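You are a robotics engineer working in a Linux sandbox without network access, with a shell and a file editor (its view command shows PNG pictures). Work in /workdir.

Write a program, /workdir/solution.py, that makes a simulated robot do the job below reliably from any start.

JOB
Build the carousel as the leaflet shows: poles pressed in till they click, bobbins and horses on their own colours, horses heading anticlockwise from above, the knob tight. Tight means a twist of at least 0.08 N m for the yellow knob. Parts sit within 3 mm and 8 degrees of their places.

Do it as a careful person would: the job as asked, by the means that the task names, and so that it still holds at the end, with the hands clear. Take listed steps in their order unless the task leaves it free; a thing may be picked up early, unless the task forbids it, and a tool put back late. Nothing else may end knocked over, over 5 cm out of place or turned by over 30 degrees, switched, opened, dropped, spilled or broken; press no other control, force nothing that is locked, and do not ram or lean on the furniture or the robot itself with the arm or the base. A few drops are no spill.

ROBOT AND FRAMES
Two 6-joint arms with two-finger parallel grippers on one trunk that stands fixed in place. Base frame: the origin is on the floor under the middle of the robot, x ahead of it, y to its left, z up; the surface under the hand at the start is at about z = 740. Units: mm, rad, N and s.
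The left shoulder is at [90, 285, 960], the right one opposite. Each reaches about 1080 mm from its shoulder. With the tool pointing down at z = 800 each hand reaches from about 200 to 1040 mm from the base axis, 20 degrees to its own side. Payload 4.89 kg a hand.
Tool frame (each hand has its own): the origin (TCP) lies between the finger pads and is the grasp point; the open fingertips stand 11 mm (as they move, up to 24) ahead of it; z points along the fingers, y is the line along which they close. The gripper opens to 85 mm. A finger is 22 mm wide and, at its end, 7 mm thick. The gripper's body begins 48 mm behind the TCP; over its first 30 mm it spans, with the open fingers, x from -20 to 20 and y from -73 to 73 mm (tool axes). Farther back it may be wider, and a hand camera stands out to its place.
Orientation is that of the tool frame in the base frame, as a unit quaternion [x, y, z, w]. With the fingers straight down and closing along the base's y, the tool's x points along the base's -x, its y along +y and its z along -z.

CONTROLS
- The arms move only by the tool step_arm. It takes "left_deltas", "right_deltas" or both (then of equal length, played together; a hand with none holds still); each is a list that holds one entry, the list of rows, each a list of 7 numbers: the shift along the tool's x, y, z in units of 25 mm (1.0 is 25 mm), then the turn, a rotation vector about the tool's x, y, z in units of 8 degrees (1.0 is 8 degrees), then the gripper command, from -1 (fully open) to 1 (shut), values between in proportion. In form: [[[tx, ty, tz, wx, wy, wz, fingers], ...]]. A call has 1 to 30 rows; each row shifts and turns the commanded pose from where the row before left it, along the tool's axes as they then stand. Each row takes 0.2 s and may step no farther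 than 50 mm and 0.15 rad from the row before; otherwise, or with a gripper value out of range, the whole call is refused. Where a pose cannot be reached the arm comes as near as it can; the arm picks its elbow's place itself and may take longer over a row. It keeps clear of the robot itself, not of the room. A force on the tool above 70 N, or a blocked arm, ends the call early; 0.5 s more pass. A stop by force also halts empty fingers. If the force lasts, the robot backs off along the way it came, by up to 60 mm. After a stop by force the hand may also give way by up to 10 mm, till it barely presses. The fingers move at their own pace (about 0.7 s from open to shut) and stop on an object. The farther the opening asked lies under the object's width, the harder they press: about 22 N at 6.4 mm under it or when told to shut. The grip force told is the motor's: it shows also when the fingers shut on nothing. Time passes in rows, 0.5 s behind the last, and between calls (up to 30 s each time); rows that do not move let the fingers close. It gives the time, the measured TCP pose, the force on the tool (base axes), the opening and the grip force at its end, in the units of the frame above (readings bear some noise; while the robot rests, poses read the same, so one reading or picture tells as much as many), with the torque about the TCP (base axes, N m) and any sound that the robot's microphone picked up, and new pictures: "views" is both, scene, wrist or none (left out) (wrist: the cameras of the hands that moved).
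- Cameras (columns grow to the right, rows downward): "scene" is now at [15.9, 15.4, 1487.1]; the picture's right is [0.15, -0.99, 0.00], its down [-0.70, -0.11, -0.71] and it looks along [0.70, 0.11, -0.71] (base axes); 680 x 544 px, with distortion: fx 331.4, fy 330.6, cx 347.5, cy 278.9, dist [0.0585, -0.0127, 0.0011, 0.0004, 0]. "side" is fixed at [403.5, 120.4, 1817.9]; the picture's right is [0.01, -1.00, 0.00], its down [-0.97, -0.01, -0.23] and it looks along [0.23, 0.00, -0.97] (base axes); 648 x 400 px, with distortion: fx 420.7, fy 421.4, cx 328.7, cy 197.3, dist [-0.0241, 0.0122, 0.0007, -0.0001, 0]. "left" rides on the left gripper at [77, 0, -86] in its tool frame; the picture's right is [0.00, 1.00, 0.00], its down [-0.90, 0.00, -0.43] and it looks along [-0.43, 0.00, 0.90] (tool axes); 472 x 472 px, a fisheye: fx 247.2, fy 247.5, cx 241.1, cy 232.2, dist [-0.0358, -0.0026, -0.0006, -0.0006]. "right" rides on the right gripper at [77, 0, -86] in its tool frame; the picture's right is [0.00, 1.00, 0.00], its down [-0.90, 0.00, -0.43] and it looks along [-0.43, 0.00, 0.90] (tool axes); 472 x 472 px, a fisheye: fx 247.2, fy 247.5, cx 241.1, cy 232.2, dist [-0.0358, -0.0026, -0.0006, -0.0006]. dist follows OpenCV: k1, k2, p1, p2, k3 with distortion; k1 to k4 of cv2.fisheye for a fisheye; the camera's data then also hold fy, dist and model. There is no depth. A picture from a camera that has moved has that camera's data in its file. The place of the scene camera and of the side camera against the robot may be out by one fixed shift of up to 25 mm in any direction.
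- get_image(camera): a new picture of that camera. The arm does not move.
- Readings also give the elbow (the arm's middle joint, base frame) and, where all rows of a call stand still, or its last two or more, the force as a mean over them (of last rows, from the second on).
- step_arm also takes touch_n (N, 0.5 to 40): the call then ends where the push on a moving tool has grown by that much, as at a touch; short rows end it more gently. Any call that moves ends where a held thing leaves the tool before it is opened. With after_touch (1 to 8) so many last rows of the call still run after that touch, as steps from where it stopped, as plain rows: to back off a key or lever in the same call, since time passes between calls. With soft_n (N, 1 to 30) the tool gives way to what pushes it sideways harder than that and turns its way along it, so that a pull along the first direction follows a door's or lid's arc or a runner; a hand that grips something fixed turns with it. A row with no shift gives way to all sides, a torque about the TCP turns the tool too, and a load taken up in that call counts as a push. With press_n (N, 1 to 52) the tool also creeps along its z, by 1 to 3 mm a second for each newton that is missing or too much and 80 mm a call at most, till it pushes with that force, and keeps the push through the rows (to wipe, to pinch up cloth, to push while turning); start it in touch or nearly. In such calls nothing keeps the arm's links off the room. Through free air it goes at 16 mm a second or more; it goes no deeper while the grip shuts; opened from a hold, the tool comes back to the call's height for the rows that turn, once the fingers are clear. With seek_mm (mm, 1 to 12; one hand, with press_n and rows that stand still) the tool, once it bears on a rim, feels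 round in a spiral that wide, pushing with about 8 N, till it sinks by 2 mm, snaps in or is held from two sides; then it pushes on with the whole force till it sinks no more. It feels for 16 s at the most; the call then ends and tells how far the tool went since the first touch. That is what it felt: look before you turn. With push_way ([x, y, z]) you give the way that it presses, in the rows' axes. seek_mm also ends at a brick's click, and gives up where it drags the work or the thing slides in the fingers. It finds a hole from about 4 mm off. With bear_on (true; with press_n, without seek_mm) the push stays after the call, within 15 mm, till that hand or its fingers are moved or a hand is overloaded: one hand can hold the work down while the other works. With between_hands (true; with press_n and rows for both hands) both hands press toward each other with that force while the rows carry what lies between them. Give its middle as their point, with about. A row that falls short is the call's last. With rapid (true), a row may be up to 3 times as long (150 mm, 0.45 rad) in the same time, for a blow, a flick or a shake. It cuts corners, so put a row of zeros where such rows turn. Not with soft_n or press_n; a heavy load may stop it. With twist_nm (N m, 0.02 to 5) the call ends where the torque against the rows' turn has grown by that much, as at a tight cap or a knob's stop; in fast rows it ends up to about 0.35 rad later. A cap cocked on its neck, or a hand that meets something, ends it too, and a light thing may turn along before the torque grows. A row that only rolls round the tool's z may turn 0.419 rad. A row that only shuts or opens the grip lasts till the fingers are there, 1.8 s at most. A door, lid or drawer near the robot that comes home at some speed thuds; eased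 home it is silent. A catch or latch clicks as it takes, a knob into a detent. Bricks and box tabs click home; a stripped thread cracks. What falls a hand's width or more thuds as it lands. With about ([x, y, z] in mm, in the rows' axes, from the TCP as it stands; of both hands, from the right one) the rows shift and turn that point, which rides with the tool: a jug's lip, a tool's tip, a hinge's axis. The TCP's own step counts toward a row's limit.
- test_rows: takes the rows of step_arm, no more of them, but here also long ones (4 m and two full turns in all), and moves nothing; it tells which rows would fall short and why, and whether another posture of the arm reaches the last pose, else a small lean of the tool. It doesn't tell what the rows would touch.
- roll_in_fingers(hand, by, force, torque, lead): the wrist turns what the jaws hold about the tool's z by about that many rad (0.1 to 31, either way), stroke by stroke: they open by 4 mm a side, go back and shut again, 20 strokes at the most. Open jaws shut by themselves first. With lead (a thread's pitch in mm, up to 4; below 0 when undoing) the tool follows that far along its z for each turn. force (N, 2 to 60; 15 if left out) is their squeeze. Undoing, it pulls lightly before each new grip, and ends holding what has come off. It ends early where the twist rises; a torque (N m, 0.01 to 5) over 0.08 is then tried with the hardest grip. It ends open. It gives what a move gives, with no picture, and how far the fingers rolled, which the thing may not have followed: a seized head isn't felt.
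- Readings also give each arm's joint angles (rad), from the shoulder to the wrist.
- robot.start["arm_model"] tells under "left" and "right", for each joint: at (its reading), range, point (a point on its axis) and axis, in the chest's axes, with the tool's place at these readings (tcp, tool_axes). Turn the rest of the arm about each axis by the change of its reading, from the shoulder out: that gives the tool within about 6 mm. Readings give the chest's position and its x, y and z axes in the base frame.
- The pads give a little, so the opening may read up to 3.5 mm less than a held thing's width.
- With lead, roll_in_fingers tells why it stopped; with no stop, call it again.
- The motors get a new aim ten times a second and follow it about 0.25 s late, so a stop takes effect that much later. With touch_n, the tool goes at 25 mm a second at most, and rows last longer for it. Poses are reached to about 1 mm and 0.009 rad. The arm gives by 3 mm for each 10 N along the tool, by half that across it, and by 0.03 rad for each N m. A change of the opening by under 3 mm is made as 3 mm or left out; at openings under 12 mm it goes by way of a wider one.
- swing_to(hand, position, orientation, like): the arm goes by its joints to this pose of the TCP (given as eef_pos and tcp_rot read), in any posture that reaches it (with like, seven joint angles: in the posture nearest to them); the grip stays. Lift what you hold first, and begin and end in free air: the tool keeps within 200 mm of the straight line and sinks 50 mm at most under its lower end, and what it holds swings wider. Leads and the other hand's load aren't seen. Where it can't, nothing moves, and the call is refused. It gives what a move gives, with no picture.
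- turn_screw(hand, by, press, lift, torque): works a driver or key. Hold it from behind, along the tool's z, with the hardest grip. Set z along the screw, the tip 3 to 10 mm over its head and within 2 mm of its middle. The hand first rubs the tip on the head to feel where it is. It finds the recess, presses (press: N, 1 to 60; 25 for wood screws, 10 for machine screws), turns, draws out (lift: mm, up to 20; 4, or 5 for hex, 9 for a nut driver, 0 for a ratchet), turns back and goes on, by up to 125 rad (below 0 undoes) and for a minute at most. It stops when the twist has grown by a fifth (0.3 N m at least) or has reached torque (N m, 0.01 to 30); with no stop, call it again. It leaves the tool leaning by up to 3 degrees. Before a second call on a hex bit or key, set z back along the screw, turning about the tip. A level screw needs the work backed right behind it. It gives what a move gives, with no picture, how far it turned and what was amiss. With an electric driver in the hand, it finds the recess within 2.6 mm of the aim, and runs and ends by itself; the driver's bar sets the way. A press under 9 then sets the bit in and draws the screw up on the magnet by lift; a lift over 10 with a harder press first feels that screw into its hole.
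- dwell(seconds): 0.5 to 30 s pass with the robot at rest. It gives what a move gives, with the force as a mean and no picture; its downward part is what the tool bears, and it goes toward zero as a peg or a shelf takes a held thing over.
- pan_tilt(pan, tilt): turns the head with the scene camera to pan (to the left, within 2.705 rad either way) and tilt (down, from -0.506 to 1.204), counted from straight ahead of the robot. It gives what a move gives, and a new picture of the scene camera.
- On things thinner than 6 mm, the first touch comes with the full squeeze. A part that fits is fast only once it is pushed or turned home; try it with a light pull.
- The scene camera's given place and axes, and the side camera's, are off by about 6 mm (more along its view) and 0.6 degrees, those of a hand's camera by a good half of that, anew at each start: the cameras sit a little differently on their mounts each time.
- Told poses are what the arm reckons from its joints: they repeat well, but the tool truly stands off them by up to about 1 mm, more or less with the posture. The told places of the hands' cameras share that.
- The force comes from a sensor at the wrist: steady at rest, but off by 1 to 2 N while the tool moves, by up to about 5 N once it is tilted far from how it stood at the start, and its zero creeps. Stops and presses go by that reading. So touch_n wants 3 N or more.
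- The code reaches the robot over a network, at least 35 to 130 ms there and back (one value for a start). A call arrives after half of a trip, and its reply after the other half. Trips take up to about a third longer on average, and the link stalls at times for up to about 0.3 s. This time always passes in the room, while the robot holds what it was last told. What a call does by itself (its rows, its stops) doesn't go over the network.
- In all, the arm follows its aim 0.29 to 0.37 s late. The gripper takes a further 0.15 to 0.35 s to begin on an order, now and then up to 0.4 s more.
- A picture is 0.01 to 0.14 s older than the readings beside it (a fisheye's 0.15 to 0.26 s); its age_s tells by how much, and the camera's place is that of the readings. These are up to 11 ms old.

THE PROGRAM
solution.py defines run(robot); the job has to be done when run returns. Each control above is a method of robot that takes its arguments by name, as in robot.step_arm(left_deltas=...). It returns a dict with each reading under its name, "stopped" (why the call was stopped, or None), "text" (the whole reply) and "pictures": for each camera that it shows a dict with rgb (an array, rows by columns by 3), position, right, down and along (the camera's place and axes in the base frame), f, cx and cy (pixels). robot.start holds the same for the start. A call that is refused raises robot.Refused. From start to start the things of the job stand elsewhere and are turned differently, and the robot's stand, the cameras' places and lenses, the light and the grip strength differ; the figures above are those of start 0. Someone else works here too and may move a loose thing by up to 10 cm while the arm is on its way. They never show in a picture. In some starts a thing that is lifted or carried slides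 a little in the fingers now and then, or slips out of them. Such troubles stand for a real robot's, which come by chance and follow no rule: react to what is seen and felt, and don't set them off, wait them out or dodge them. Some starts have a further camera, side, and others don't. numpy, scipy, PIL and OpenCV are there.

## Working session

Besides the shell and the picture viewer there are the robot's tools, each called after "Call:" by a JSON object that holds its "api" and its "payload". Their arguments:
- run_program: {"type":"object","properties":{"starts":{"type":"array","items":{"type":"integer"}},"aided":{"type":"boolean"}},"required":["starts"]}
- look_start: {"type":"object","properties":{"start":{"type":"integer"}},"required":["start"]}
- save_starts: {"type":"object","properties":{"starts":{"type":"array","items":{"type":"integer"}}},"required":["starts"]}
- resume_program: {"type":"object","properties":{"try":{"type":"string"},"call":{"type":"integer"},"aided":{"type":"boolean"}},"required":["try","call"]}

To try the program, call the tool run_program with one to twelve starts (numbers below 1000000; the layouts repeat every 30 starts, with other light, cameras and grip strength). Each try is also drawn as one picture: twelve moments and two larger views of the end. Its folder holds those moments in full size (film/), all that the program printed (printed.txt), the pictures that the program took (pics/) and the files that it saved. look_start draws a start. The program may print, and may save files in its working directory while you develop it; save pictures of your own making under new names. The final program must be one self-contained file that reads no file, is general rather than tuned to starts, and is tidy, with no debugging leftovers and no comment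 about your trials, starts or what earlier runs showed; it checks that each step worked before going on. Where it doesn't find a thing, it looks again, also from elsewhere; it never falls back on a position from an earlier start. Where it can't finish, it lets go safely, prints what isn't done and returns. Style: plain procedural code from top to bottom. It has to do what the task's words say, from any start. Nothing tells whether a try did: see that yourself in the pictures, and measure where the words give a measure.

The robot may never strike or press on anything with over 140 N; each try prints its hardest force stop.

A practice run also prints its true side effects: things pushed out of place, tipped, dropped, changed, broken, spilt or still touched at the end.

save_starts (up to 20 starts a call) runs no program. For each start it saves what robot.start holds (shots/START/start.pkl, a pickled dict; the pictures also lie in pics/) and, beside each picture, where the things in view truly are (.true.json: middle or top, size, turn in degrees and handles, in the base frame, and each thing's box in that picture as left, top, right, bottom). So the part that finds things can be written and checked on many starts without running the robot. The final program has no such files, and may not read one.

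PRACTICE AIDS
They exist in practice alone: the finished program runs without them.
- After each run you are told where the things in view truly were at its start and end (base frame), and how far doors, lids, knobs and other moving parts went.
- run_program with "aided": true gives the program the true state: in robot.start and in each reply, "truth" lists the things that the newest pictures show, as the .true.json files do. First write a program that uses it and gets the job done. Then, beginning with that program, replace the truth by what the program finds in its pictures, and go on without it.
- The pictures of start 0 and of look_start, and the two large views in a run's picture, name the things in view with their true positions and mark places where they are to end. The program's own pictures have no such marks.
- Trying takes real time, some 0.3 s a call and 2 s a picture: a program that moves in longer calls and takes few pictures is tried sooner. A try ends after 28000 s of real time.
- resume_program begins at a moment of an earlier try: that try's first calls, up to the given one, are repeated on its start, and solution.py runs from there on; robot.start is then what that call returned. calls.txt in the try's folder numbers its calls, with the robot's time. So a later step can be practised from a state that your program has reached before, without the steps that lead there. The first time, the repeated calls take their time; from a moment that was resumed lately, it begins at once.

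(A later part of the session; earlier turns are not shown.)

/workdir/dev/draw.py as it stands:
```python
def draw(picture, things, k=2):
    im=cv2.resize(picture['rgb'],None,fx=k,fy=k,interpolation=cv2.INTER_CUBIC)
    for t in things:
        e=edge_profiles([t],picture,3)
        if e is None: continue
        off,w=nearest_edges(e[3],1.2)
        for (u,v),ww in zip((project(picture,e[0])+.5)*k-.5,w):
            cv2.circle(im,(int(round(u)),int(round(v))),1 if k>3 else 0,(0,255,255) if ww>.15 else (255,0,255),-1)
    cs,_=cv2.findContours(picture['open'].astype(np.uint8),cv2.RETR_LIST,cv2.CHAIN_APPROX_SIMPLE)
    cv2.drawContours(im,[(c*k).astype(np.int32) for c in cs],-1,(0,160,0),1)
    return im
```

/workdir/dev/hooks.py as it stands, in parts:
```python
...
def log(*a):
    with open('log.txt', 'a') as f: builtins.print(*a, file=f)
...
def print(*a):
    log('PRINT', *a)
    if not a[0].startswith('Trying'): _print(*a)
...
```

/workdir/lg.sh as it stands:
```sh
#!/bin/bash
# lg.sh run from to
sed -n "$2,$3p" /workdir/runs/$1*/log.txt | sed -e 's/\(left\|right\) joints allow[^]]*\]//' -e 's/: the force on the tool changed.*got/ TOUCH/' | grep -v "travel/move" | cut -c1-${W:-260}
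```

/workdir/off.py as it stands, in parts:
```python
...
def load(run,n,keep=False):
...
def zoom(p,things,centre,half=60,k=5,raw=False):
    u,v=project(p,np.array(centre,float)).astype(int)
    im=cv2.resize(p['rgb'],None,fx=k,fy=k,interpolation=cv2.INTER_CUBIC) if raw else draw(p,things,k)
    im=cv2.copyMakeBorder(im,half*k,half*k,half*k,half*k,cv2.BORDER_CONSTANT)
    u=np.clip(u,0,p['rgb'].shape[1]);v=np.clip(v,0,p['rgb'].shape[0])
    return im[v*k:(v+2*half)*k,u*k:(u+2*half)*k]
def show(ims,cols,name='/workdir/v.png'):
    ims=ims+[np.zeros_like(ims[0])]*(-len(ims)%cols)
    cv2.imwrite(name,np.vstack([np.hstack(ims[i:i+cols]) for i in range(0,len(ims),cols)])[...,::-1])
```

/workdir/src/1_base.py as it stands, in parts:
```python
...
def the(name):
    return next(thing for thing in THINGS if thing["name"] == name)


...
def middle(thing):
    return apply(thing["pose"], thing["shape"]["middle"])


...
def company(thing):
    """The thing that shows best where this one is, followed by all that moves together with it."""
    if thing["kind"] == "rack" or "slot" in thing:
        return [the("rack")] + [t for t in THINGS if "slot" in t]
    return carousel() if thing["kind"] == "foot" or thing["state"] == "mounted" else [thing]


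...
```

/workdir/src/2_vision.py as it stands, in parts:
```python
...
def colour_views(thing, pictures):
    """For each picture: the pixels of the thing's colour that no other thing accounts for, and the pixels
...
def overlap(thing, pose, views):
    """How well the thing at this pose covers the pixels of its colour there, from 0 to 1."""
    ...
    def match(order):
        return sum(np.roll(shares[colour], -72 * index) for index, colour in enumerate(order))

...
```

```bash
cd /workdir; for s in 5 11 19 21 25; do echo "== $s"; grep -n "PRINT\|END" runs/016_start$s/log.txt | cut -c1-150; done; grep -h "tighten" runs/016_*/log.txt | cut -c1-330
```

```text
== 5
437:PRINT Trying again: the red horse slipped out of the fingers.
507:PRINT Trying again: the green horse slipped out of the fingers.
746:PRINT The carousel is built.
748:END real 1978 cpu 100
== 11
170:PRINT CHAOS no press
282:PRINT CHAOS no press
346:PRINT CHAOS drop green bobbin at [ 531.  -314.5  780.7]
349:PRINT Trying again: the green bobbin slipped out of the fingers.
524:PRINT CHAOS skew 10
636:PRINT CHAOS skew -13
751:PRINT CHAOS drop knob at [461.5 134.4 764.3]
754:PRINT Trying again: the knob slipped out of the fingers.
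805:PRINT CHAOS no tighten
822:PRINT The carousel is built.
824:END real 2122 cpu 108
== 19
122:PRINT Trying again: the pole is not quite where it was.
136:PRINT Trying again: the pole slipped out of the fingers.
182:PRINT Trying again: the pole is nowhere to be seen.
227:PRINT Trying again: the pole is nowhere to be seen.
272:PRINT Trying again: the pole is nowhere to be seen.
317:PRINT Trying again: the pole is nowhere to be seen.
368:PRINT Trying again: the pole is nowhere to be seen.
413:PRINT Giving up: the pole is nowhere to be seen. Not done: pole, pole, pole, pole, pole, red bobbin, green bobbin, orange bobbin, purple bobbin, y
415:END real 1414 cpu 96
== 21
326:PRINT Trying again: not where it was: red bobbin.
511:PRINT Trying again: the red horse does not stand as it did.
769:PRINT Trying again: the knob needs another grip.
808:PRINT The carousel is built.
810:END real 2044 cpu 108
== 25
125:PRINT Trying again: the rack does not stand as it did.
397:PRINT Trying again: the purple bobbin does not stand as it did.
530:PRINT Trying again: the green horse does not stand as it did.
555:PRINT Trying again: the green horse does not stand as it did.
820:PRINT The carousel is built.
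822:END real 2101 cpu 116
PRINT CHAOS no tighten
#792 t1685 tighten/tighten r 0 {'hand': 'right', 'by': 31, 'force': 20, 'torque': 0.15, 'lead': 1.25} [621.7 -37.9 977.5] F [-0.3 -0.1 -0.3] Mz 0.000 w 44.4 g 0.0 fingers rolled: 18.326 | strokes: 7
#793 t1750 tighten/tighten r 0 {'hand': 'right', 'by': 31, 'force': 20, 'torque': 0.15, 'lead': 1.25} [621.9 -37.6 975.4] F [-0.4  0.3 -0.3] Mz -0.010 w 43.6 g 0.2 fingers rolled: 10.14 | strokes: 7
#794 t1777 tighten/tighten r 0 {'hand': 'right', 'by': 31, 'force': 20, 'torque': 0.15, 'lead': 1.25} [621.4 -37.9 975.7] F [-0.3  0.8 -0.3] Mz 0.000 w 44.8 g 0.1 fingers rolled: 2.304 | strokes: 3 | stopped: the twist at the wrist rose to the torque asked for
#787 t1569 tighten/tighten r 0 {'hand': 'right', 'by': 31, 'force': 20, 'torque': 0.15, 'lead': 1.25} [ 777.4 -134.9  986.4] F [-0.1  0.  -0.5] Mz 0.000 w 44.0 g 0.1 fingers rolled: 15.708 | strokes: 6
#788 t1635 tighten/tighten r 0 {'hand': 'right', 'by': 31, 'force': 20, 'torque': 0.15, 'lead': 1.25} [ 777.4 -134.7  982.9] F [-0.4  0.3  0.1] Mz 0.000 w 44.0 g 0.1 fingers rolled: 15.708 | strokes: 6
#789 t1659 tighten/tighten r 0 {'hand': 'right', 'by': 31, 'force': 20, 'torque': 0.15, 'lead': 1.25} [ 776.9 -134.9  982.1] F [-0.1  0.5  0.1] Mz 0.000 w 43.6 g 0.2 fingers rolled: 0.768 | strokes: 2 | stopped: the twist at the wrist rose to the torque asked for
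#795 t1688 tighten/tighten r 0 {'hand': 'right', 'by': 31, 'force': 20, 'torque': 0.15, 'lead': 1.25} [808.1 -44.4 988. ] F [ 0.7  0.4 -0.4] Mz 0.010 w 45.1 g 0.1 fingers rolled: 15.708 | strokes: 6
#796 t1754 tighten/tighten r 0 {'hand': 'right', 'by': 31, 'force': 20, 'torque': 0.15, 'lead': 1.25} [808.1 -44.1 985.2] F [0.7 0.4 0.2] Mz 0.010 w 44.0 g 0.0 fingers rolled: 15.708 | strokes: 6
#797 t1778 tighten/tighten r 0 {'hand': 'right', 'by': 31, 'force': 20, 'torque': 0.15, 'lead': 1.25} [808.3 -44.3 984.7] F [ 0.5  0.7 -0.3] Mz 0.010 w 44.0 g 0.1 fingers rolled: 1.396 | strokes: 3 | stopped: the twist at the wrist rose to the torque asked for
#717 t1517 tighten/tighten r 0 {'hand': 'right', 'by': 31, 'force': 20, 'torque': 0.15, 'lead': 1.25} [ 774.6 -148.8  986.4] F [ 0.2  0.2 -0.6] Mz 0.000 w 44.0 g 0.1 fingers rolled: 15.533 | strokes: 6
#718 t1581 tighten/tighten r 0 {'hand': 'right', 'by': 31, 'force': 20, 'torque': 0.15, 'lead': 1.25} [ 774.4 -148.6  983.3] F [-0.2  0.2 -0.3] Mz -0.010 w 44.0 g 0.0 fingers rolled: 15.708 | strokes: 6
#719 t1604 tighten/tighten r 0 {'hand': 'right', 'by': 31, 'force': 20, 'torque': 0.15, 'lead': 1.25} [ 774.5 -148.3  983.4] F [ 0.5  0.1 -0.3] Mz 0.000 w 44.0 g 0.0 fingers rolled: 0.768 | strokes: 2 | stopped: the twist at the wrist rose to the torque asked for
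```

View /workdir/runs/016_start21/film.png

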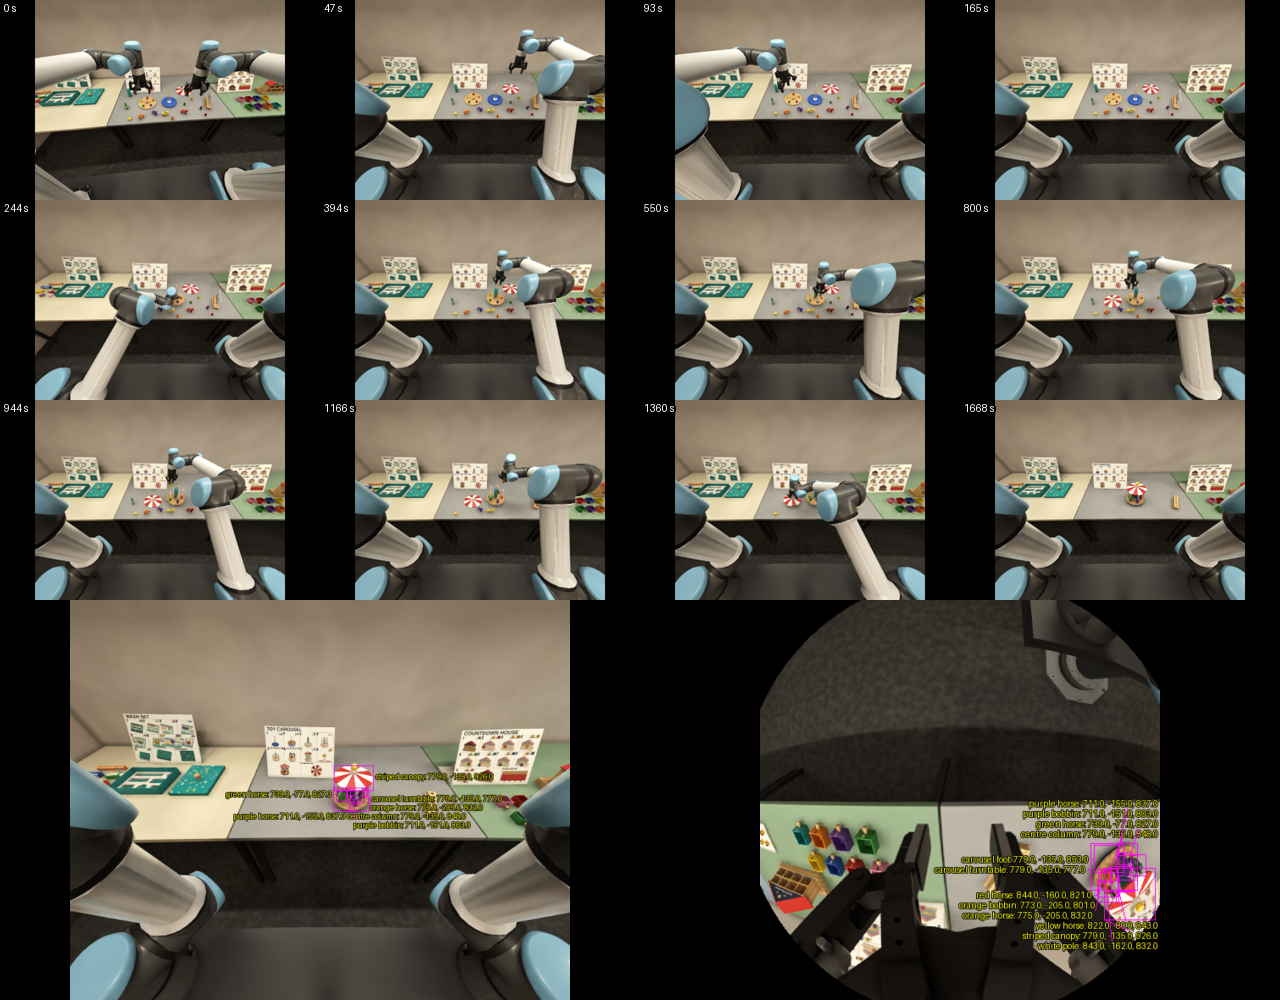

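```bash
cd /workdir && sed -n 115,142p runs/016_start19/log.txt | cut -c1-250; sed -n 430,447p runs/016_start5/log.txt | cut -c1-250;  sed -n 502,508p runs/016_start5/log.txt | cut -c1-250; sed -n 54,57p runs/015_start5/log.txt | cut -c1-250; grep -B3 "left the tool" runs/014_start9/log.txt | cut -c1-250
```

```text
===== pole call 119 real 422
   grip pole (True,) ('right', 'tilt 0', 'gap', 20, 'merit 32.2', 'roll -14') dt 0.5
#120 t274 travel/move l 29  [ 378.7  678.5 1078.1] F [-0.4 -0.2 -0.2] Mz 0.010 w 44.1 g 0.1 
#121 t275 pick/set_fingers r 2  [ 380.9 -679.5 1084. ] F [ 0.1  0.2 -0.2] Mz 0.010 w 32.5 g 0.0 
#122 t279 travel/move r 18  [ 692.1 -410.8  923.9] F [ 0.3  0.  -0.1] Mz 0.010 w 32.5 g 0.0 
   fit rack loose 6 pics [124] share 0.92 moved [-0.5  0.6 -0.3] [-0.  -0.  -0.6] at [ 689.4 -419.9  739.7] lean 0.0 
   fit pole loose 1 pics [124] share 0.96 moved [ 0.2 -0.1  0. ] [-0.1  0.  -0. ] at [ 613.5 -420.2  743.7] lean 0.1 TRUE-err [-0.4 -0.1 -0.3] tilt 0
PRINT Trying again: the pole is not quite where it was.
===== pole call 124 real 433
   grip pole (True,) ('right', 'tilt 0', 'gap', 20, 'merit 32.2', 'roll -14') dt 0.5
#125 t282 travel/move r 3  [ 690.5 -420.3  922.5] F [ 0.3  0.5 -0.2] Mz 0.000 w 32.5 g 0.1 
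   fit rack loose 6 pics [127] share 0.94 moved [ 0.1  0.2 -0.3] [-0. -0.  0.] at [ 689.4 -419.7  739.5] lean 0.0 
   fit pole loose 1 pics [127] share 0.88 moved [ 0.1  0.1 -0. ] [-0.   0.1 -0. ] at [ 613.6 -420.   743.5] lean 0.2 TRUE-err [-0.2  0.1 -0.5] tilt 0
#128 t286 travel/move r 7  [ 613.2 -419.7  894.3] F [0.  0.3 0.2] Mz 0.010 w 32.5 g 0.2 
   fit rack loose 6 pics [127, 130] share 0.93 moved [ 0.1 -0.1 -0.2] [-0. -0.  0.] at [ 689.5 -419.8  739.2] lean 0.0 
   fit pole loose 1 pics [127, 130] share 0.99 moved [-0.3  0.1 -0. ] [ 0.2 -0.1  0. ] at [ 613.5 -419.8  743.2] lean 0.0 TRUE-err [-0.4  0.  -0.8] tilt 0
#131 t289 pick/settle r 3  [ 613.5 -419.7  886.9] F [0.2 0.2 0.3] Mz 0.010 w 32.5 g 0.1 
#132 t291 pick/lower r 7 {'touch_n': 5} [ 613.6 -419.8  861.5] F [0.3 0.2 0. ] Mz 0.010 w 32.5 g 0.1 
#133 t292 pick/set_fingers r 2  [ 613.6 -419.8  861.6] F [0.1 0.4 0.4] Mz 0.010 w 12.0 g 28.7 
#135 t296 rise/move r 8  [ 613.5 -419.6  899.1] F [ 0.3  0.4 -0.6] Mz -0.010 w 12.0 g 28.2 
#136 t298 travel/move r 11  [ 681.  -263.8  929.9] F [ 0.  -0.1  0. ] Mz 0.000 w 0.0 g 23.3 stopped in row 11 (right hand): the held thing left the tool; the commanded pose is now the measured one
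PRINT Trying again: the pole slipped out of the fingers.
#138 t301 look_round/set_fingers r 2  [ 680.9 -263.7  929.9] F [ 0.2  0.1 -0.2] Mz 0.000 w 85.1 g 0.0 
#139 t306 travel/move r 19  [ 666.9 -292.6  975.2] F [0.5 0.3 0. ] Mz 0.010 w 85.1 g 0.1 heard: thud
#142 t311 travel/move r 18  [ 712.7 -262.   974.9] F [ 0.2 -0.1  0. ] Mz 0.010 w 85.1 g 0.0 
#145 t317 travel/move r 18  [ 664.1 -237.3  975.2] F [ 0.3 -0.4  0.2] Mz 0.010 w 85.1 g 0.1 
   search pole 0.23 [ 815.9 -637.9  740. ] lean 0  dt 0.2
   search pole 0.22 [ 781.2 -217.8  745.9] lean 90  dt 0.5
#410 t824 travel/move l 4  [459.8 -55.8 814.6] F [-1.2 -1.1 -0.6] Mz -0.100 w 40.5 g 0.0 
   fit red horse loose 1 pics [409, 412] share 0.75 moved [ 0. -0. -0.] [ 0. -0.  0.] at [459.6 -49.2 740. ] lean 0.0 TRUE-err [-0.3 -0.7 -0. ] tilt 0 yaw 0.5
#413 t826 pick/settle l 3  [458.6 -56.  807.2] F [-0.6 -1.  -0.8] Mz -0.060 w 40.5 g 0.0 
#414 t828 pick/lower l 7 {'touch_n': 5} [458.6 -56.  782.6] F [-0.4 -1.2 -0.4] Mz -0.060 w 40.5 g 0.1 
#415 t830 pick/set_fingers l 2  [458.6 -56.  782.6] F [ 0.2 -1.8 -0.3] Mz -0.040 w 20.0 g 30.9 
#417 t833 rise/move l 5  [458.4 -55.8 807.8] F [-0.4 -0.7 -1.3] Mz -0.070 w 20.0 g 30.8 
#418 t835 travel/move l 26  [538.1 -68.2 807.9] F [ 0.3  0.  -1.5] Mz -0.020 w 5.1 g 0.0 stopped in row 8 (left hand): the held thing left the tool; the commanded pose is now the measured one
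PRINT Trying again: the red horse slipped out of the fingers.
#420 t843 travel/move l 30  [ 384.9  652.9 1079.3] F [ 0.3 -0.1 -1. ] Mz -0.040 w 5.1 g 0.0 
#421 t844 travel/move l 2  [ 378.6  679.8 1080. ] F [ 0.4 -0.7 -0.9] Mz -0.020 w 5.1 g 0.1 
#422 t846 look_round/set_fingers r 2  [ 380.9 -680.7 1079.9] F [-0.8  0.6 -0.7] Mz 0.010 w 84.8 g 0.1 
#423 t852 travel/move r 23  [533.1 -94.3 974.9] F [-0.1  0.8  0.2] Mz 0.010 w 84.8 g 0.0 
#426 t857 travel/move r 18  [565.2 -50.7 974.5] F [-0.6  0.1  0. ] Mz -0.010 w 84.8 g 0.0 
#429 t863 travel/move r 18  [510.5 -44.4 975.5] F [-0.4  1.2 -0.7] Mz 0.010 w 84.8 g 0.1 
   search red horse 0.87 [509.8 -56.8 740. ] lean 0 TRUE-err [ 0.  1. -1.] tilt 0 yaw 0.2 dt 0.6
   search red horse 0.53 [503.6 -21.9 750. ] lean 90 TRUE-err [ -6.   5. -20.] tilt 0 yaw -143.0 dt 0.2
   search red horse 0.54 [532.4 -46.8 750. ] lean 90 TRUE-err [ -4.   3. -20.] tilt 0 yaw -27.8 dt 0.2
#432 t872 travel/move r 30  [505.9 -85.2 844.9] F [-0.8  1.7 -0.1] Mz 0.000 w 84.8 g 0.1 
#487 t971 rise/move l 5  [699.4 344.1 809.3] F [ 0.5 -0.7 -1.2] Mz -0.040 w 20.0 g 30.7 
   grip green horse (True,) None dt 0.3
   grip green horse (True,) None dt 0.2
   grip green horse (True,) ('right', 'tilt 28', 'gap', 20, 'merit 11.3', 'roll 56') dt 0.4
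#488 t976 travel/move l 13  [624.  172.3 809.6] F [ 0.4  0.  -0.4] Mz -0.030 w 6.8 g 0.1 stopped in row 13 (left hand): the held thing left the tool; the commanded pose is now the measured one
PRINT Trying again: the green horse slipped out of the fingers.
#490 t978 look_round/set_fingers l 2  [624.  172.3 809.7] F [ 0.1 -0.1 -0.2] Mz -0.030 w 85.3 g 0.0 
#59 t154 pick/set_fingers r 2  [671.8  79.  780.4] F [-0.3  0.6  1.1] Mz -0.150 w 38.1 g 30.6 
#61 t157 rise/move r 5  [671.9  79.2 805.4] F [-0.8  0.3 -2.7] Mz -0.040 w 38.1 g 30.9 
#62 t159 travel/move r 27  [726.2  32.2 835.8] F [-0.9  0.7  0.5] Mz -0.080 w 24.0 g 0.0 stopped in row 7 (right hand): the held thing left the tool; the commanded pose is now the measured one
PRINT Trying again: the turntable slipped out of the fingers.
#87 t202 pick/lower l 5 {'touch_n': 6} [593.9 432.5 850.2] F [0.1 0.1 1.5] Mz 0.030 w 56.3 g 0.0 
#88 t204 pick/set_fingers l 2  [593.9 432.5 850.3] F [0.1 0.2 1.6] Mz 0.030 w 36.0 g 36.9 
#90 t207 pick/lower l 7 {'touch_n': 25} [593.6 432.3 884.8] F [ 0.5 -0.5  0.3] Mz 0.000 w 36.0 g 36.9 
#91 t210 go_and_look/move l 23  [ 691.2  185.3 1069.5] F [0.9 0.3 0.9] Mz 0.020 w 24.5 g 0.0 heard: thud | stopped in row 13 (left hand): the held thing left the tool; the commanded pose is now the measured one
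```

```bash
cd /workdir && for x in "21 511" "21 769" "25 125" "25 397" "25 530" "25 555"; do set -- $x; W=200 ./lg.sh 016_start$1 $(($2-5)) $2 | grep -v "set_fingers\|=====\|grip .*True"; done; grep -h "fit .* loose\|fit turntable mounted" runs/016_*/log.txt | grep -v fitF | awk '{for(i=1;i<=NF;i++) if($i=="share") print $(i+1),$2,$3}' | sort | head -30 | tr '\n' ';'
```

```text
   fit red horse loose 1 pics [503] share 0.41 moved [ 2.8  5.  -0. ] [-0.   0.  -1.8] at [ 621.2 -248.7  740. ] lean 0.0 TRUE-err [ 5.1 13.1 -0. ] tilt 0 yaw -0.2
PRINT Trying again: the red horse does not stand as it did.
   fit knob held 1 pics [744] share 0.98 moved [0.7 0.2 0.7] [ 0.  -0.6  0. ] at [596.3 -51.4 765.5] lean 0.4 
#745 t1435 set_down/settle r 4  [594.5 -51.6 777.7] F [-0.2  0.2  0.1] Mz 0.010 w 30.0 g 43.5 
#746 t1438 set_down/lower r 20 {'touch_n': 3.5} [594.5 -51.5 769.5] F [0.2 0.2 0.2] Mz 0.010 w 30.0 g 44.4 stopped in row 14 (right hand) TOUCH
#749 t1443 rise/move r 4  [594.  -51.7 814.7] F [-0.1  0.5 -0.8] Mz -0.020 w 38.8 g 0.0 
PRINT Trying again: the knob needs another grip.
   fit rack loose 6 pics [122] share 0.28 moved [ 1.1 -0.5 -0. ] [ 0.  -0.  -4.5] at [ 781.3 -469.2  740. ] lean 0.0 
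PRINT Trying again: the rack does not stand as it did.
   fit purple bobbin loose 1 pics [381] share 0.00 moved [0. 0. 0.] [ 0.  0. -0.] at [ 616.  -437.6  740. ] lean 0.0 TRUE-err [-2.  -0.6  0.2] tilt 0
PRINT Trying again: the purple bobbin does not stand as it did.
   fit green horse loose 1 pics [514] share 0.38 moved [-1.2  0.7  0. ] [0.  0.  0.1] at [622.8 170.7 740. ] lean 0.0 TRUE-err [-0.2 -0.8 -1. ] tilt 0 yaw 0.1
PRINT Trying again: the green horse does not stand as it did.
   fit green horse loose 1 pics [541] share 0.45 moved [-1.1  1.4  0. ] [ 0.   0.  -1.2] at [622.4 170.5 740.5] lean 1.2 TRUE-err [-0.4 -0.4 -0.6] tilt 0 yaw -0.9
PRINT Trying again: the green horse does not stand as it did.
0.00 purple bobbin;0.28 rack loose;0.38 green horse;0.41 red horse;0.45 green horse;0.54 purple bobbin;0.56 red horse;0.57 green horse;0.58 orange horse;0.59 green horse;0.60 purple bobbin;0.60 turntable mounted;0.62 green horse;0.63 turntable mounted;0.63 yellow horse;0.64 green horse;0.64 purple horse;0.64 turntable mounted;0.65 green bobbin;0.65 green horse;0.65 purple bobbin;0.66 purple horse;0.66 turntable mounted;0.66 turntable mounted;0.67 green bobbin;0.67 pole loose;0.67 purple bobbin;0.67 turntable mounted;0.67 turntable mounted;0.67 turntable mounted;
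```

```bash
cd /workdir && cat > t1.py <<'E'
from off import *
ims=[]
for run,n,name in (('016_start21',503,'red horse'),('016_start25',122,'rack'),('016_start25',381,'purple bobbin'),('016_start25',514,'green horse'),('016_start25',541,'green horse'),('016_start19',124,'rack')):
    p=load(run,n); t=the(name)
    print(name,t['pose'][:3,3],middle(t),[x['centre'] for x in p['truth'] if name in x['name']], overlap(t,t['pose'],colour_views(t,[p])))
    ims.append(zoom(p,company(t),middle(t),*((125,2) if name=='rack' else (50,5))))
show(ims,3)
E
python3 t1.py; W=200 ./lg.sh 016_start21 750 765;  grep -h "search rack" runs/01[56]*/log.txt
```

```text
red horse [ 618.35 -261.65  740.  ] [ 617.28 -263.91  769.  ] [[615.0, -264.0, 769.0]] 0.6156330749354005
rack [ 790.21 -460.7   740.  ] [ 790.21 -460.7   755.  ] [] 0.5635459985799777
purple bobbin [ 615.99 -437.57  740.  ] [ 615.99 -437.57  758.25] [[618.0, -437.0, 758.0]] 0.0
green horse [624. 172. 740.] [624.  174.5 769. ] [[623.0, 174.0, 770.0]] 0.7928113938985337
green horse [623.56 171.16 740.45] [623.65 174.26 769.39] [[623.0, 174.0, 770.0]] 0.835807817748138
rack [ 689.84 -410.52  740.  ] [ 689.84 -410.52  755.  ] [] 0.5868299972472374
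   fit knob loose 1 pics [729, 732] share 1.00 moved [-0.   0.1 -0.3] [-0.  -0.   0.4] at [579.5 269.4 739.7] lean 0.0 
#733 t1409 pick/settle r 3  [579.6 269.2 794.1] F [0.4 0.5 0.1] Mz 0.010 w 50.0 g 0.1 
#734 t1412 pick/lower r 7 {'touch_n': 5} [579.6 269.2 769.2] F [-0.3  0.5 -0.1] Mz 0.020 w 50.0 g 0.1 
#735 t1413 pick/set_fingers r 2  [579.5 269.2 769.1] F [-0.2  0.5  0.3] Mz 0.020 w 30.0 g 43.9 
#737 t1416 rise/move r 5  [579.6 269.2 793.9] F [-0.5  0.5 -0.4] Mz 0.000 w 30.0 g 43.5 
   fit knob held 1 pics [741] share 0.66 moved [-0.6  0.3  0.5] [ 0.4  0.7 -0. ] at [710.2 -97.4 985.7] lean 0.8 
   fit knob held 1 pics [741] share 0.98 moved [ 0.5 -0.3  2.1] [2.3 4.4 0. ] at [710.3 -97.6 987.3] lean 4.9 
   fit turntable mounted 19 pics [741] share 0.95 moved [-0.7 -0.2  0.1] [-0.  0.  0.] at [ 777.4 -134.2  759.6] lean 0.0 TRUE-err [-1.6  0.8  0.6] tilt 0
   fitF turntable mounted 19 pics [741] share 0.54 moved [ 0.  -0.1  0.2] [0. 0. 0.] at [ 777.4 -134.3  759.8] lean 0.0 TRUE-err [-1.6  0.7  0.8] tilt 0
   grip knob (True,) ('right', 'tilt 0', 'gap', 20, 'merit 32.2', 'roll -7') dt 1.0
   fit knob held 1 pics [744] share 1.00 moved [ 0.2  0.2 -0.1] [ 0.  -0.4 -0. ] at [595.8 -51.4 764.7] lean 0.3 
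   fit knob held 1 pics [744] share 0.98 moved [0.7 0.2 0.7] [ 0.  -0.6  0. ] at [596.3 -51.4 765.5] lean 0.4 
#745 t1435 set_down/settle r 4  [594.5 -51.6 777.7] F [-0.2  0.2  0.1] Mz 0.010 w 30.0 g 43.5 
   search rack 0.79 [ 614. -460.  740.] lean 0  dt 2.9
   search rack 0.83 [ 692. -422.  740.] lean 0  dt 2.9
   search rack 0.80 [ 660. -542.  740.] lean 0  dt 2.8
   search rack 0.80 [ 690. -422.  740.] lean 0  dt 2.6
   search rack 0.77 [ 616. -460.  740.] lean 0  dt 2.5
   search rack 0.54 [ 574. -472.  740.] lean 0  dt 0.1
   search rack 0.82 [ 692. -422.  740.] lean 0  dt 3.3
   search rack 0.79 [ 732. -562.  740.] lean 0  dt 1.1
   search rack 0.72 [ 732. -580.  740.] lean 0  dt 0.1
   search rack 0.81 [ 778. -470.  740.] lean 0  dt 3.9
   search rack 0.13 [ 836. -452.  740.] lean 0  dt 0.1
   search rack 0.86 [ 780. -468.  740.] lean 0  dt 0.2
   search rack 0.86 [ 780. -470.  740.] lean 0  dt 0.2
   search rack 0.79 [ 660. -540.  740.] lean 0  dt 3.1
```

View /workdir/v.png

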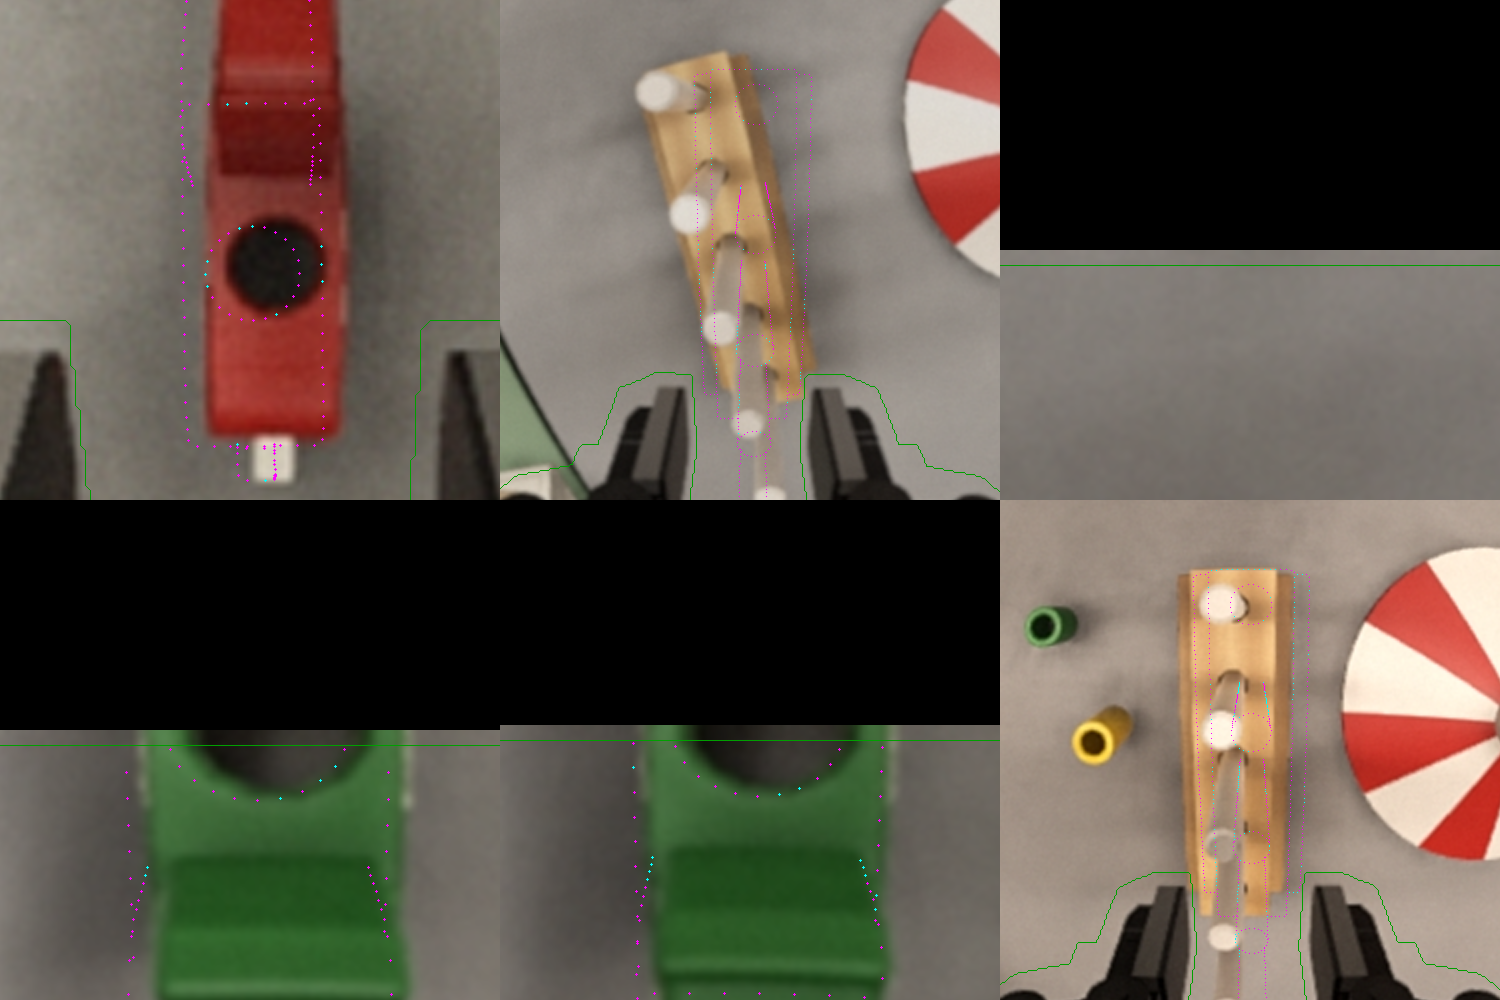

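```bash
cd /workdir && cat > slides.py <<'E'
import sys,glob,re,numpy as np
for f in sorted(sum((glob.glob(f'/workdir/runs/{p}*/log.txt') for p in sys.argv[1:]),[])):
    seen=set(); n=0
    for l in open(f):
        m=re.match(r'\s+fit (.*) held 1 pics \[(\d+)\] share (\S+) moved \[(.*?)\] .*TRUE-err \[(.*?)\] tilt (\d+)',l)
        if m and m[2] not in seen:
            seen.add(m[2]); n+=1
            e=np.array(m[5].split(),float)-np.array(m[4].split(),float)
            if abs(e[2])>2 or np.hypot(*e[:2])>2.3 or int(m[6])>2: print(f.split('/')[-2],m[1],m[2],'share',m[3],'true-assumed',(-e).round(1),'tilt',m[6])
E
python3 slides.py 014 015 016
```

```text
014_start2 pole 122 share 0.94 true-assumed [-0.2  0.8  4.1] tilt 0
014_start2 pole 125 share 0.98 true-assumed [-0.6  0.7  4. ] tilt 0
014_start2 pole 161 share 0.98 true-assumed [-0.2  0.9  4.9] tilt 0
014_start2 pole 164 share 0.93 true-assumed [-0.7  0.4  5.1] tilt 0
014_start2 red bobbin 300 share 0.88 true-assumed [0.5 0.1 3.5] tilt 0
014_start2 red bobbin 303 share 0.80 true-assumed [-0.3  0.5  2.4] tilt 1
014_start2 purple bobbin 380 share 0.80 true-assumed [0.2 0.5 2.4] tilt 1
014_start2 purple bobbin 383 share 0.98 true-assumed [0.4 0.5 3.6] tilt 1
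014_start2 yellow bobbin 405 share 0.94 true-assumed [-0.8  0.2  3.8] tilt 0
014_start2 yellow bobbin 408 share 0.80 true-assumed [-0.7 -0.6  3.6] tilt 1
014_start2 canopy 573 share 0.93 true-assumed [-0.1  0.2  2.5] tilt 0
014_start2 canopy 576 share 0.95 true-assumed [-0.7  0.5  3.3] tilt 0
014_start9 pole 130 share 0.96 true-assumed [0.3 0.4 2.1] tilt 1
014_start9 yellow bobbin 401 share 0.78 true-assumed [0.5 0.5 3.6] tilt 0
014_start9 yellow bobbin 404 share 0.81 true-assumed [-1.  -1.   3.3] tilt 0
015_start9 yellow horse 567 share 0.52 true-assumed [-0.4 -0.1 -3.6] tilt 2
016_start21 pole 176 share 0.97 true-assumed [ 1.5 -1.8  0.5] tilt 1
016_start21 green bobbin 396 share 0.90 true-assumed [ 2.1 -1.1  0.3] tilt 1
016_start21 green horse 573 share 0.90 true-assumed [-0.2  0.8  4.2] tilt 3
016_start21 orange horse 606 share 0.83 true-assumed [-1.8 -1.7  1.2] tilt 0
```

```bash
cd /workdir && grep -n "green horse held\|pole held 1 pics .17[36]\|green bobbin held" runs/016_start21/log.txt | cut -c1-200; for s in 5 11 21 25; do echo "$s: $(grep -c 'feel_down/lower.*TOUCH' runs/016_start$s/log.txt)"; done; grep -h "feel_down/lower.*TOUCH" runs/01[56]_*/log.txt | cut -c1-150; grep -h calib runs/016_start21/log.txt
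```

```text
152:   fit pole held 1 pics [173] share 0.95 moved [ 0.7  0.9 -0. ] [ 0.3 -0.8  0. ] at [ 892.7 -148.1  806. ] lean 1.0 TRUE-err [-0.2  1.6 -1. ] tilt 0
153:   fit pole held 1 pics [173] share 0.95 moved [ 1.   0.9 -0.4] [ 0.3 -0.7  0. ] at [ 892.9 -148.   805.7] lean 0.9 TRUE-err [ 0.1  1.6 -1.3] tilt 0
158:   fit pole held 1 pics [176] share 0.97 moved [ 0.1 -0.2  0. ] [-0.2 -0.1 -0. ] at [ 843.5 -160.6  796.5] lean 0.3 TRUE-err [-1.4  1.6 -0.5] tilt 1
159:   fit pole held 1 pics [176] share 0.97 moved [ 0.2 -0.2 -0. ] [-0.2 -0.1 -0. ] at [ 843.5 -160.6  796.5] lean 0.3 TRUE-err [-1.3  1.6 -0.5] tilt 1
388:   fit green bobbin held 1 pics [396] share 0.90 moved [ 0.3 -0.3  0.3] [-0.4 -1.1  0. ] at [816.4 -69.3 913.3] lean 1.1 TRUE-err [-1.8  0.8  0. ] tilt 1
389:   fit green bobbin held 1 pics [396] share 0.85 moved [ 0.  -0.2  0.8] [-0.6 -1.9  0. ] at [816.3 -69.2 913.8] lean 2.0 TRUE-err [-2.1  1.   0.5] tilt 1
393:   fit green bobbin held 1 pics [399] share 0.88 moved [0.4 0.3 0.1] [-0.1 -0.6  0. ] at [741.1 -73.4 903. ] lean 0.6 TRUE-err [-1.   0.6  0.7] tilt 1
394:   fit green bobbin held 1 pics [399] share 0.88 moved [0.3 0.3 0.3] [-0.2 -1.1  0. ] at [741.2 -73.4 903.2] lean 1.1 TRUE-err [-1.1  0.6  0.9] tilt 1
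574:   fit green horse held 1 pics [570] share 0.67 moved [-0.3 -0.8 -0.5] [-0.   0.3 -0.4] at [ 724.8 -115.8  914.1] lean 0.6 TRUE-err [-0.  -0.1 -0.8] tilt 0 yaw -0.5
575:   fit green horse held 1 pics [570] share 0.92 moved [-0.2 -1.  -5. ] [ 1.6 -2.6 -0. ] at [ 726.3 -115.2  909.9] lean 2.8 TRUE-err [ 0.  -0.3 -5.3] tilt 0 yaw -0.1
579:   fit green horse held 1 pics [573] share 0.90 moved [ 0.3 -0.2 -0.1] [ 0.1 -0.1 -0.1] at [742.8 -75.6 902.7] lean 0.3 TRUE-err [ 0.5 -1.  -4.3] tilt 3 yaw 0.4
580:   fit green horse held 1 pics [573] share 0.90 moved [ 0.3 -0.2 -0.2] [ 0.1 -0.1 -0.1] at [742.8 -75.6 902.6] lean 0.4 TRUE-err [ 0.5 -1.  -4.4] tilt 3 yaw 0.4
5: 0
11: 1
21: 3
25: 1
#167 t359 feel_down/lower r 16 {'touch_n': 4} [744.8 -90.3 899.3] F [ 0.3  0.6 -0.3] Mz 0.020 w 12.0 g 29.1 stopped in row 12 (right hand) TOUCH
#176 t369 feel_down/lower r 11 {'touch_n': 4} [743.6 -89.7 901. ] F [0.9 0.1 1.4] Mz 0.020 w 12.0 g 29.4 stopped in row 6 (right hand) TOUCH
#220 t437 feel_down/lower r 16 {'touch_n': 4} [758.8  -9.5 899.8] F [0.9 0.2 0.7] Mz 0.020 w 12.0 g 28.8 stopped in row 12 (right hand) TOUCH
#226 t444 feel_down/lower r 11 {'touch_n': 4} [757.8  -9.6 900. ] F [1.  0.  0.8] Mz 0.010 w 12.0 g 28.4 stopped in row 7 (right hand) TOUCH
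#232 t452 feel_down/lower r 11 {'touch_n': 4} [758.8 -10.5 900.2] F [0.3 0.7 1.8] Mz 0.000 w 12.0 g 28.5 stopped in row 9 (right hand) TOUCH
#241 t462 feel_down/lower r 11 {'touch_n': 4} [759.7  -8.8 899.5] F [-0.1 -0.2  1.4] Mz 0.010 w 12.0 g 28.5 stopped in row 8 (right hand) TOUCH
#247 t469 feel_down/lower r 10 {'touch_n': 4} [756.   -9.8 902. ] F [ 0.5 -0.1  1.7] Mz 0.000 w 12.0 g 28.7 stopped in row 5 (right hand) TOUCH
#253 t476 feel_down/lower r 13 {'touch_n': 4} [761.4 -11.4 901.8] F [0.1 0.2 1.5] Mz 0.010 w 12.0 g 28.5 stopped in row 9 (right hand) TOUCH
#73 t182 feel_down/lower r 29 {'touch_n': 4} [698.2   1.2 988.8] F [ 1.3  0.  -2.1] Mz 0.080 w 37.4 g 36.7 stopped in row 27 (right hand) TOUCH
#768 t1575 feel_down/lower r 10 {'touch_n': 4} [617.9 -37.2 992.5] F [0.8 0.4 1.1] Mz 0.000 w 29.6 g 24.8 stopped in row 10 (right hand) TOUCH
#71 t171 feel_down/lower r 30 {'touch_n': 4} [689.7 -38.1 990. ] F [ 1.7  0.6 -3.3] Mz -0.100 w 38.0 g 28.4 stopped in row 27 (right hand) TOUCH
#139 t298 feel_down/lower l 29 {'touch_n': 4} [ 773.9 -132.4 1056.8] F [-0.8  0.3 -2.1] Mz 0.040 w 36.0 g 43.8 stopped in row 27 (left hand) TOUCH
#771 t1481 feel_down/lower r 10 {'touch_n': 4} [ 775.6 -133.8  992.2] F [0.5 0.7 0.6] Mz 0.000 w 29.6 g 44.2 stopped in row 9 (right hand) TOUCH
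#779 t1491 feel_down/lower r 9 {'touch_n': 4} [ 776.9 -134.1  989.4] F [0.7 0.5 0.7] Mz -0.010 w 29.6 g 44.0 stopped in row 9 (right hand) TOUCH
#787 t1609 feel_down/lower r 10 {'touch_n': 4} [808.6 -42.7 990.4] F [0.8 0.3 0.2] Mz 0.020 w 29.9 g 35.1 stopped in row 10 (right hand) TOUCH
   calib left [ 2.5  3.1 -8.5] [ 0.5 -0.3  0. ] dt 2.8
   calib right [ 3.5 -2.2  0. ] [1.  0.7 3.5] dt 2.0
   calib right [ 2.9 -2.2  0.6] [1.  1.2 3.8] dt 5.0
   calib left [ 1.9  2.4 -7.6] [-0.1  0.2 -1.1] dt 5.1
```

```bash
cd /workdir && n=$(grep -n "^#220 " runs/015_start19/log.txt | cut -d: -f1); W=170 ./lg.sh 015_start19 $((n-8)) $((n+42)) | grep -v "settle\|rise/" | sed 's/Mz.*g [0-9.]* //'; n=$(grep -n "^#771 " runs/016_start21/log.txt | cut -d: -f1); W=170 ./lg.sh 016_start21 $((n-8)) $((n+14)) | sed 's/Mz.*g [0-9.]* //'
```

```text
   fit pole held 1 pics [214] share 0.86 moved [-0.   0.1 -0.1] [ 0.  -0.1  0. ] at [758.3  -8.7 795.5] lean 0.1 
   fit pole held 1 pics [214] share 0.83 moved [ 0.3  0.3 -0.7] [-0.1  0.1  0. ] at [758.5  -8.6 794.9] lean 0.1 
   fit turntable mounted 5 pics [211, 214] share 0.84 moved [ 0.3  0.1 -0.6] [ 0.   0.  -0.1] at [695.7 -39.6 758.9] lean 0.0 TRUE-err [-0.3  0.4 -0.1] tilt 0
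   fitF turntable mounted 5 pics [211, 214] share 0.94 moved [-0.2 -0.1  0.5] [ 0. -0. -0.] at [695.5 -39.6 759.5] lean 0.0 TRUE-err [-0.5  0.4  0.5] tilt 0
#220 t437 feel_down/lower r 16 {'touch_n': 4} [758.8  -9.5 899.8] F [0.9 0.2 0.7] stopped in row 12 (right hand) TOUCH
#222 t439 mount/feel_down r 1  [758.9  -9.5 899.6] F [0.9 0.2 1.6] 
#226 t444 feel_down/lower r 11 {'touch_n': 4} [757.8  -9.6 900. ] F [1.  0.  0.8] stopped in row 7 (right hand) TOUCH
#228 t446 mount/feel_down r 1  [757.9  -9.5 899.8] F [1.1 0.  2. ] 
#232 t452 feel_down/lower r 11 {'touch_n': 4} [758.8 -10.5 900.2] F [0.3 0.7 1.8] stopped in row 9 (right hand) TOUCH
#234 t453 mount/feel_down r 1  [758.9 -10.5 900. ] F [0.3 0.6 2.3] 
#241 t462 feel_down/lower r 11 {'touch_n': 4} [759.7  -8.8 899.5] F [-0.1 -0.2  1.4] stopped in row 8 (right hand) TOUCH
#243 t464 mount/feel_down r 1  [759.8  -8.9 897.9] F [ 0.3 -0.1 -0.1] 
#247 t469 feel_down/lower r 10 {'touch_n': 4} [756.   -9.8 902. ] F [ 0.5 -0.1  1.7] stopped in row 5 (right hand) TOUCH
#249 t470 mount/feel_down r 1  [756.1  -9.8 901.6] F [0.7 0.1 3.1] 
#253 t476 feel_down/lower r 13 {'touch_n': 4} [761.4 -11.4 901.8] F [0.1 0.2 1.5] stopped in row 9 (right hand) TOUCH
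#255 t478 mount/feel_down r 1  [761.6 -11.4 901.1] F [0.3 0.  2.9] 
#262 t488 feel_down/lower r 13 {'touch_n': 4} [757.6  -6.8 894.8] F [ 0.5  0.  -0.1] 
#263 t491 mount/lower r 13 {'touch_n': 3.5} [757.8  -6.6 888.8] F [0.5 0.1 2. ] stopped in row 11 (right hand) TOUCH
#265 t495 press/lower r 15 {'touch_n': 30} [758.6  -6.6 887. ] F [ 1.9  1.7 14.3] heard: snap
#268 t499 release/set_fingers r 2  [758.6  -6.4 887.3] F [0.5 0.4 0.2] 
   fit turntable mounted 6 pics [271] share 0.89 moved [-0.3 -0.6 -0.7] [-0.   0.   2.7] at [695.2 -40.2 758.8] lean 0.0 TRUE-err [ 0.2  0.8 -0.2] tilt 0
   fit pole mounted 1 pics [271] share 0.80 moved [-0.1  0.  -1. ] [-0.  0.  0.] at [756.6  -6.7 769.7] lean 0.0 
===== pole call 271 real 398
   grip pole (True,) ('right', 'tilt 0', 'gap', 20, 'merit 32.1', 'roll -12') dt 0.4
#272 t504 pick/set_fingers r 2  [757.8  -7.1 924.1] F [ 0.7  0.1 -0.2] 
   fit rack loose 3 pics [275] share 0.96 moved [-0.   0.1 -0. ] [-0.  0. -0.] at [ 689.7 -419.8  738.8] lean 0.0 
   fitF turntable mounted 19 pics [764] share 0.57 moved [-0.  -0.   0.3] [-0.  0. -0.] at [ 777.3 -134.3  759.9] lean 0.0 TRUE-err [-1.7  0.7  0.9] tilt 0
   fit knob held 1 pics [767] share 0.96 moved [ 0.5 -0.  -0.3] [-0.  -0.2  0. ] at [ 777.8 -134.6  975.8] lean 0.1 
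   fit knob held 1 pics [767] share 0.96 moved [ 0.7 -0.1 -0.1] [-0.  -0.1  0. ] at [ 777.9 -134.6  976. ] lean 0.1 
   fit turntable mounted 19 pics [764, 767] share 0.97 moved [ 0.1 -0.  -0.3] [0. 0. 0.] at [ 777.4 -134.3  759.2] lean 0.0 TRUE-err [-1.6  0.7  0.2] tilt 0
   fitF turntable mounted 19 pics [764, 767] share 0.72 moved [-0.   0.1 -0.4] [-0.  0. -0.] at [ 777.4 -134.2  758.8] lean 0.0 TRUE-err [-1.6  0.8 -0.2] tilt 0
#768 t1476 feel_down/settle r 3  [ 775.5 -132.8  995.4] F [0.1 0.2 0.3] 
#769 t1478 feel_down/settle r 2  [ 775.5 -133.8  995.4] F [-0.3  0.6 -0.3] 
#771 t1481 feel_down/lower r 10 {'touch_n': 4} [ 775.6 -133.8  992.2] F [0.5 0.7 0.6] stopped in row 9 (right hand) TOUCH
#773 t1483 mount/feel_down r 1  [ 775.7 -133.8  992. ] F [0.4 0.7 2.2] 
#775 t1485 rise/move r 2  [ 774.9 -134.1  994.4] F [-0.2  0.8 -0.4] 
#776 t1486 feel_down/settle r 2  [ 775.9 -134.2  994.6] F [-0.3  0.9 -0.1] 
#777 t1487 feel_down/settle r 2  [ 775.9 -133.   994.5] F [-0.1  0.7 -0.3] 
#778 t1488 feel_down/settle r 2  [ 775.8 -134.   994.6] F [ 0.4  0.7 -0.6] 
#779 t1491 feel_down/lower r 9 {'touch_n': 4} [ 776.9 -134.1  989.4] F [0.7 0.5 0.7] stopped in row 9 (right hand) TOUCH
#782 t1499 mount/start_thread r 28 {'press_n': 4, 'twist_nm': 0.15} [ 776.1 -135.2  988.6] F [-0.8 -4.3  2.4] 
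#784 t1503 rise/move r 7  [ 776.3 -133.9  989.3] F [ 0.  -1.1 -7.1] 
#786 t1504 mount/start_thread r 1  [ 776.9 -134.5  988.6] F [ 0.2 -2.1 -4.5] 
#787 t1569 tighten/tighten r 0 {'hand': 'right', 'by': 31, 'force': 20, 'torque': 0.15, 'lead': 1.25} [ 777.4 -134.9  986.4] F [-0.1  0.  -0.5] fing
#788 t1635 tighten/tighten r 0 {'hand': 'right', 'by': 31, 'force': 20, 'torque': 0.15, 'lead': 1.25} [ 777.4 -134.7  982.9] F [-0.4  0.3  0.1] fing
#789 t1659 tighten/tighten r 0 {'hand': 'right', 'by': 31, 'force': 20, 'torque': 0.15, 'lead': 1.25} [ 776.9 -134.9  982.1] F [-0.1  0.5  0.1] fing
#790 t1661 release/set_fingers r 2  [ 776.9 -134.9  982.1] F [0.3 0.4 0.1] 
#791 t1662 rise/move r 4  [ 776.4 -135.  1027.1] F [ 0.3  0.4 -0.3] 
```

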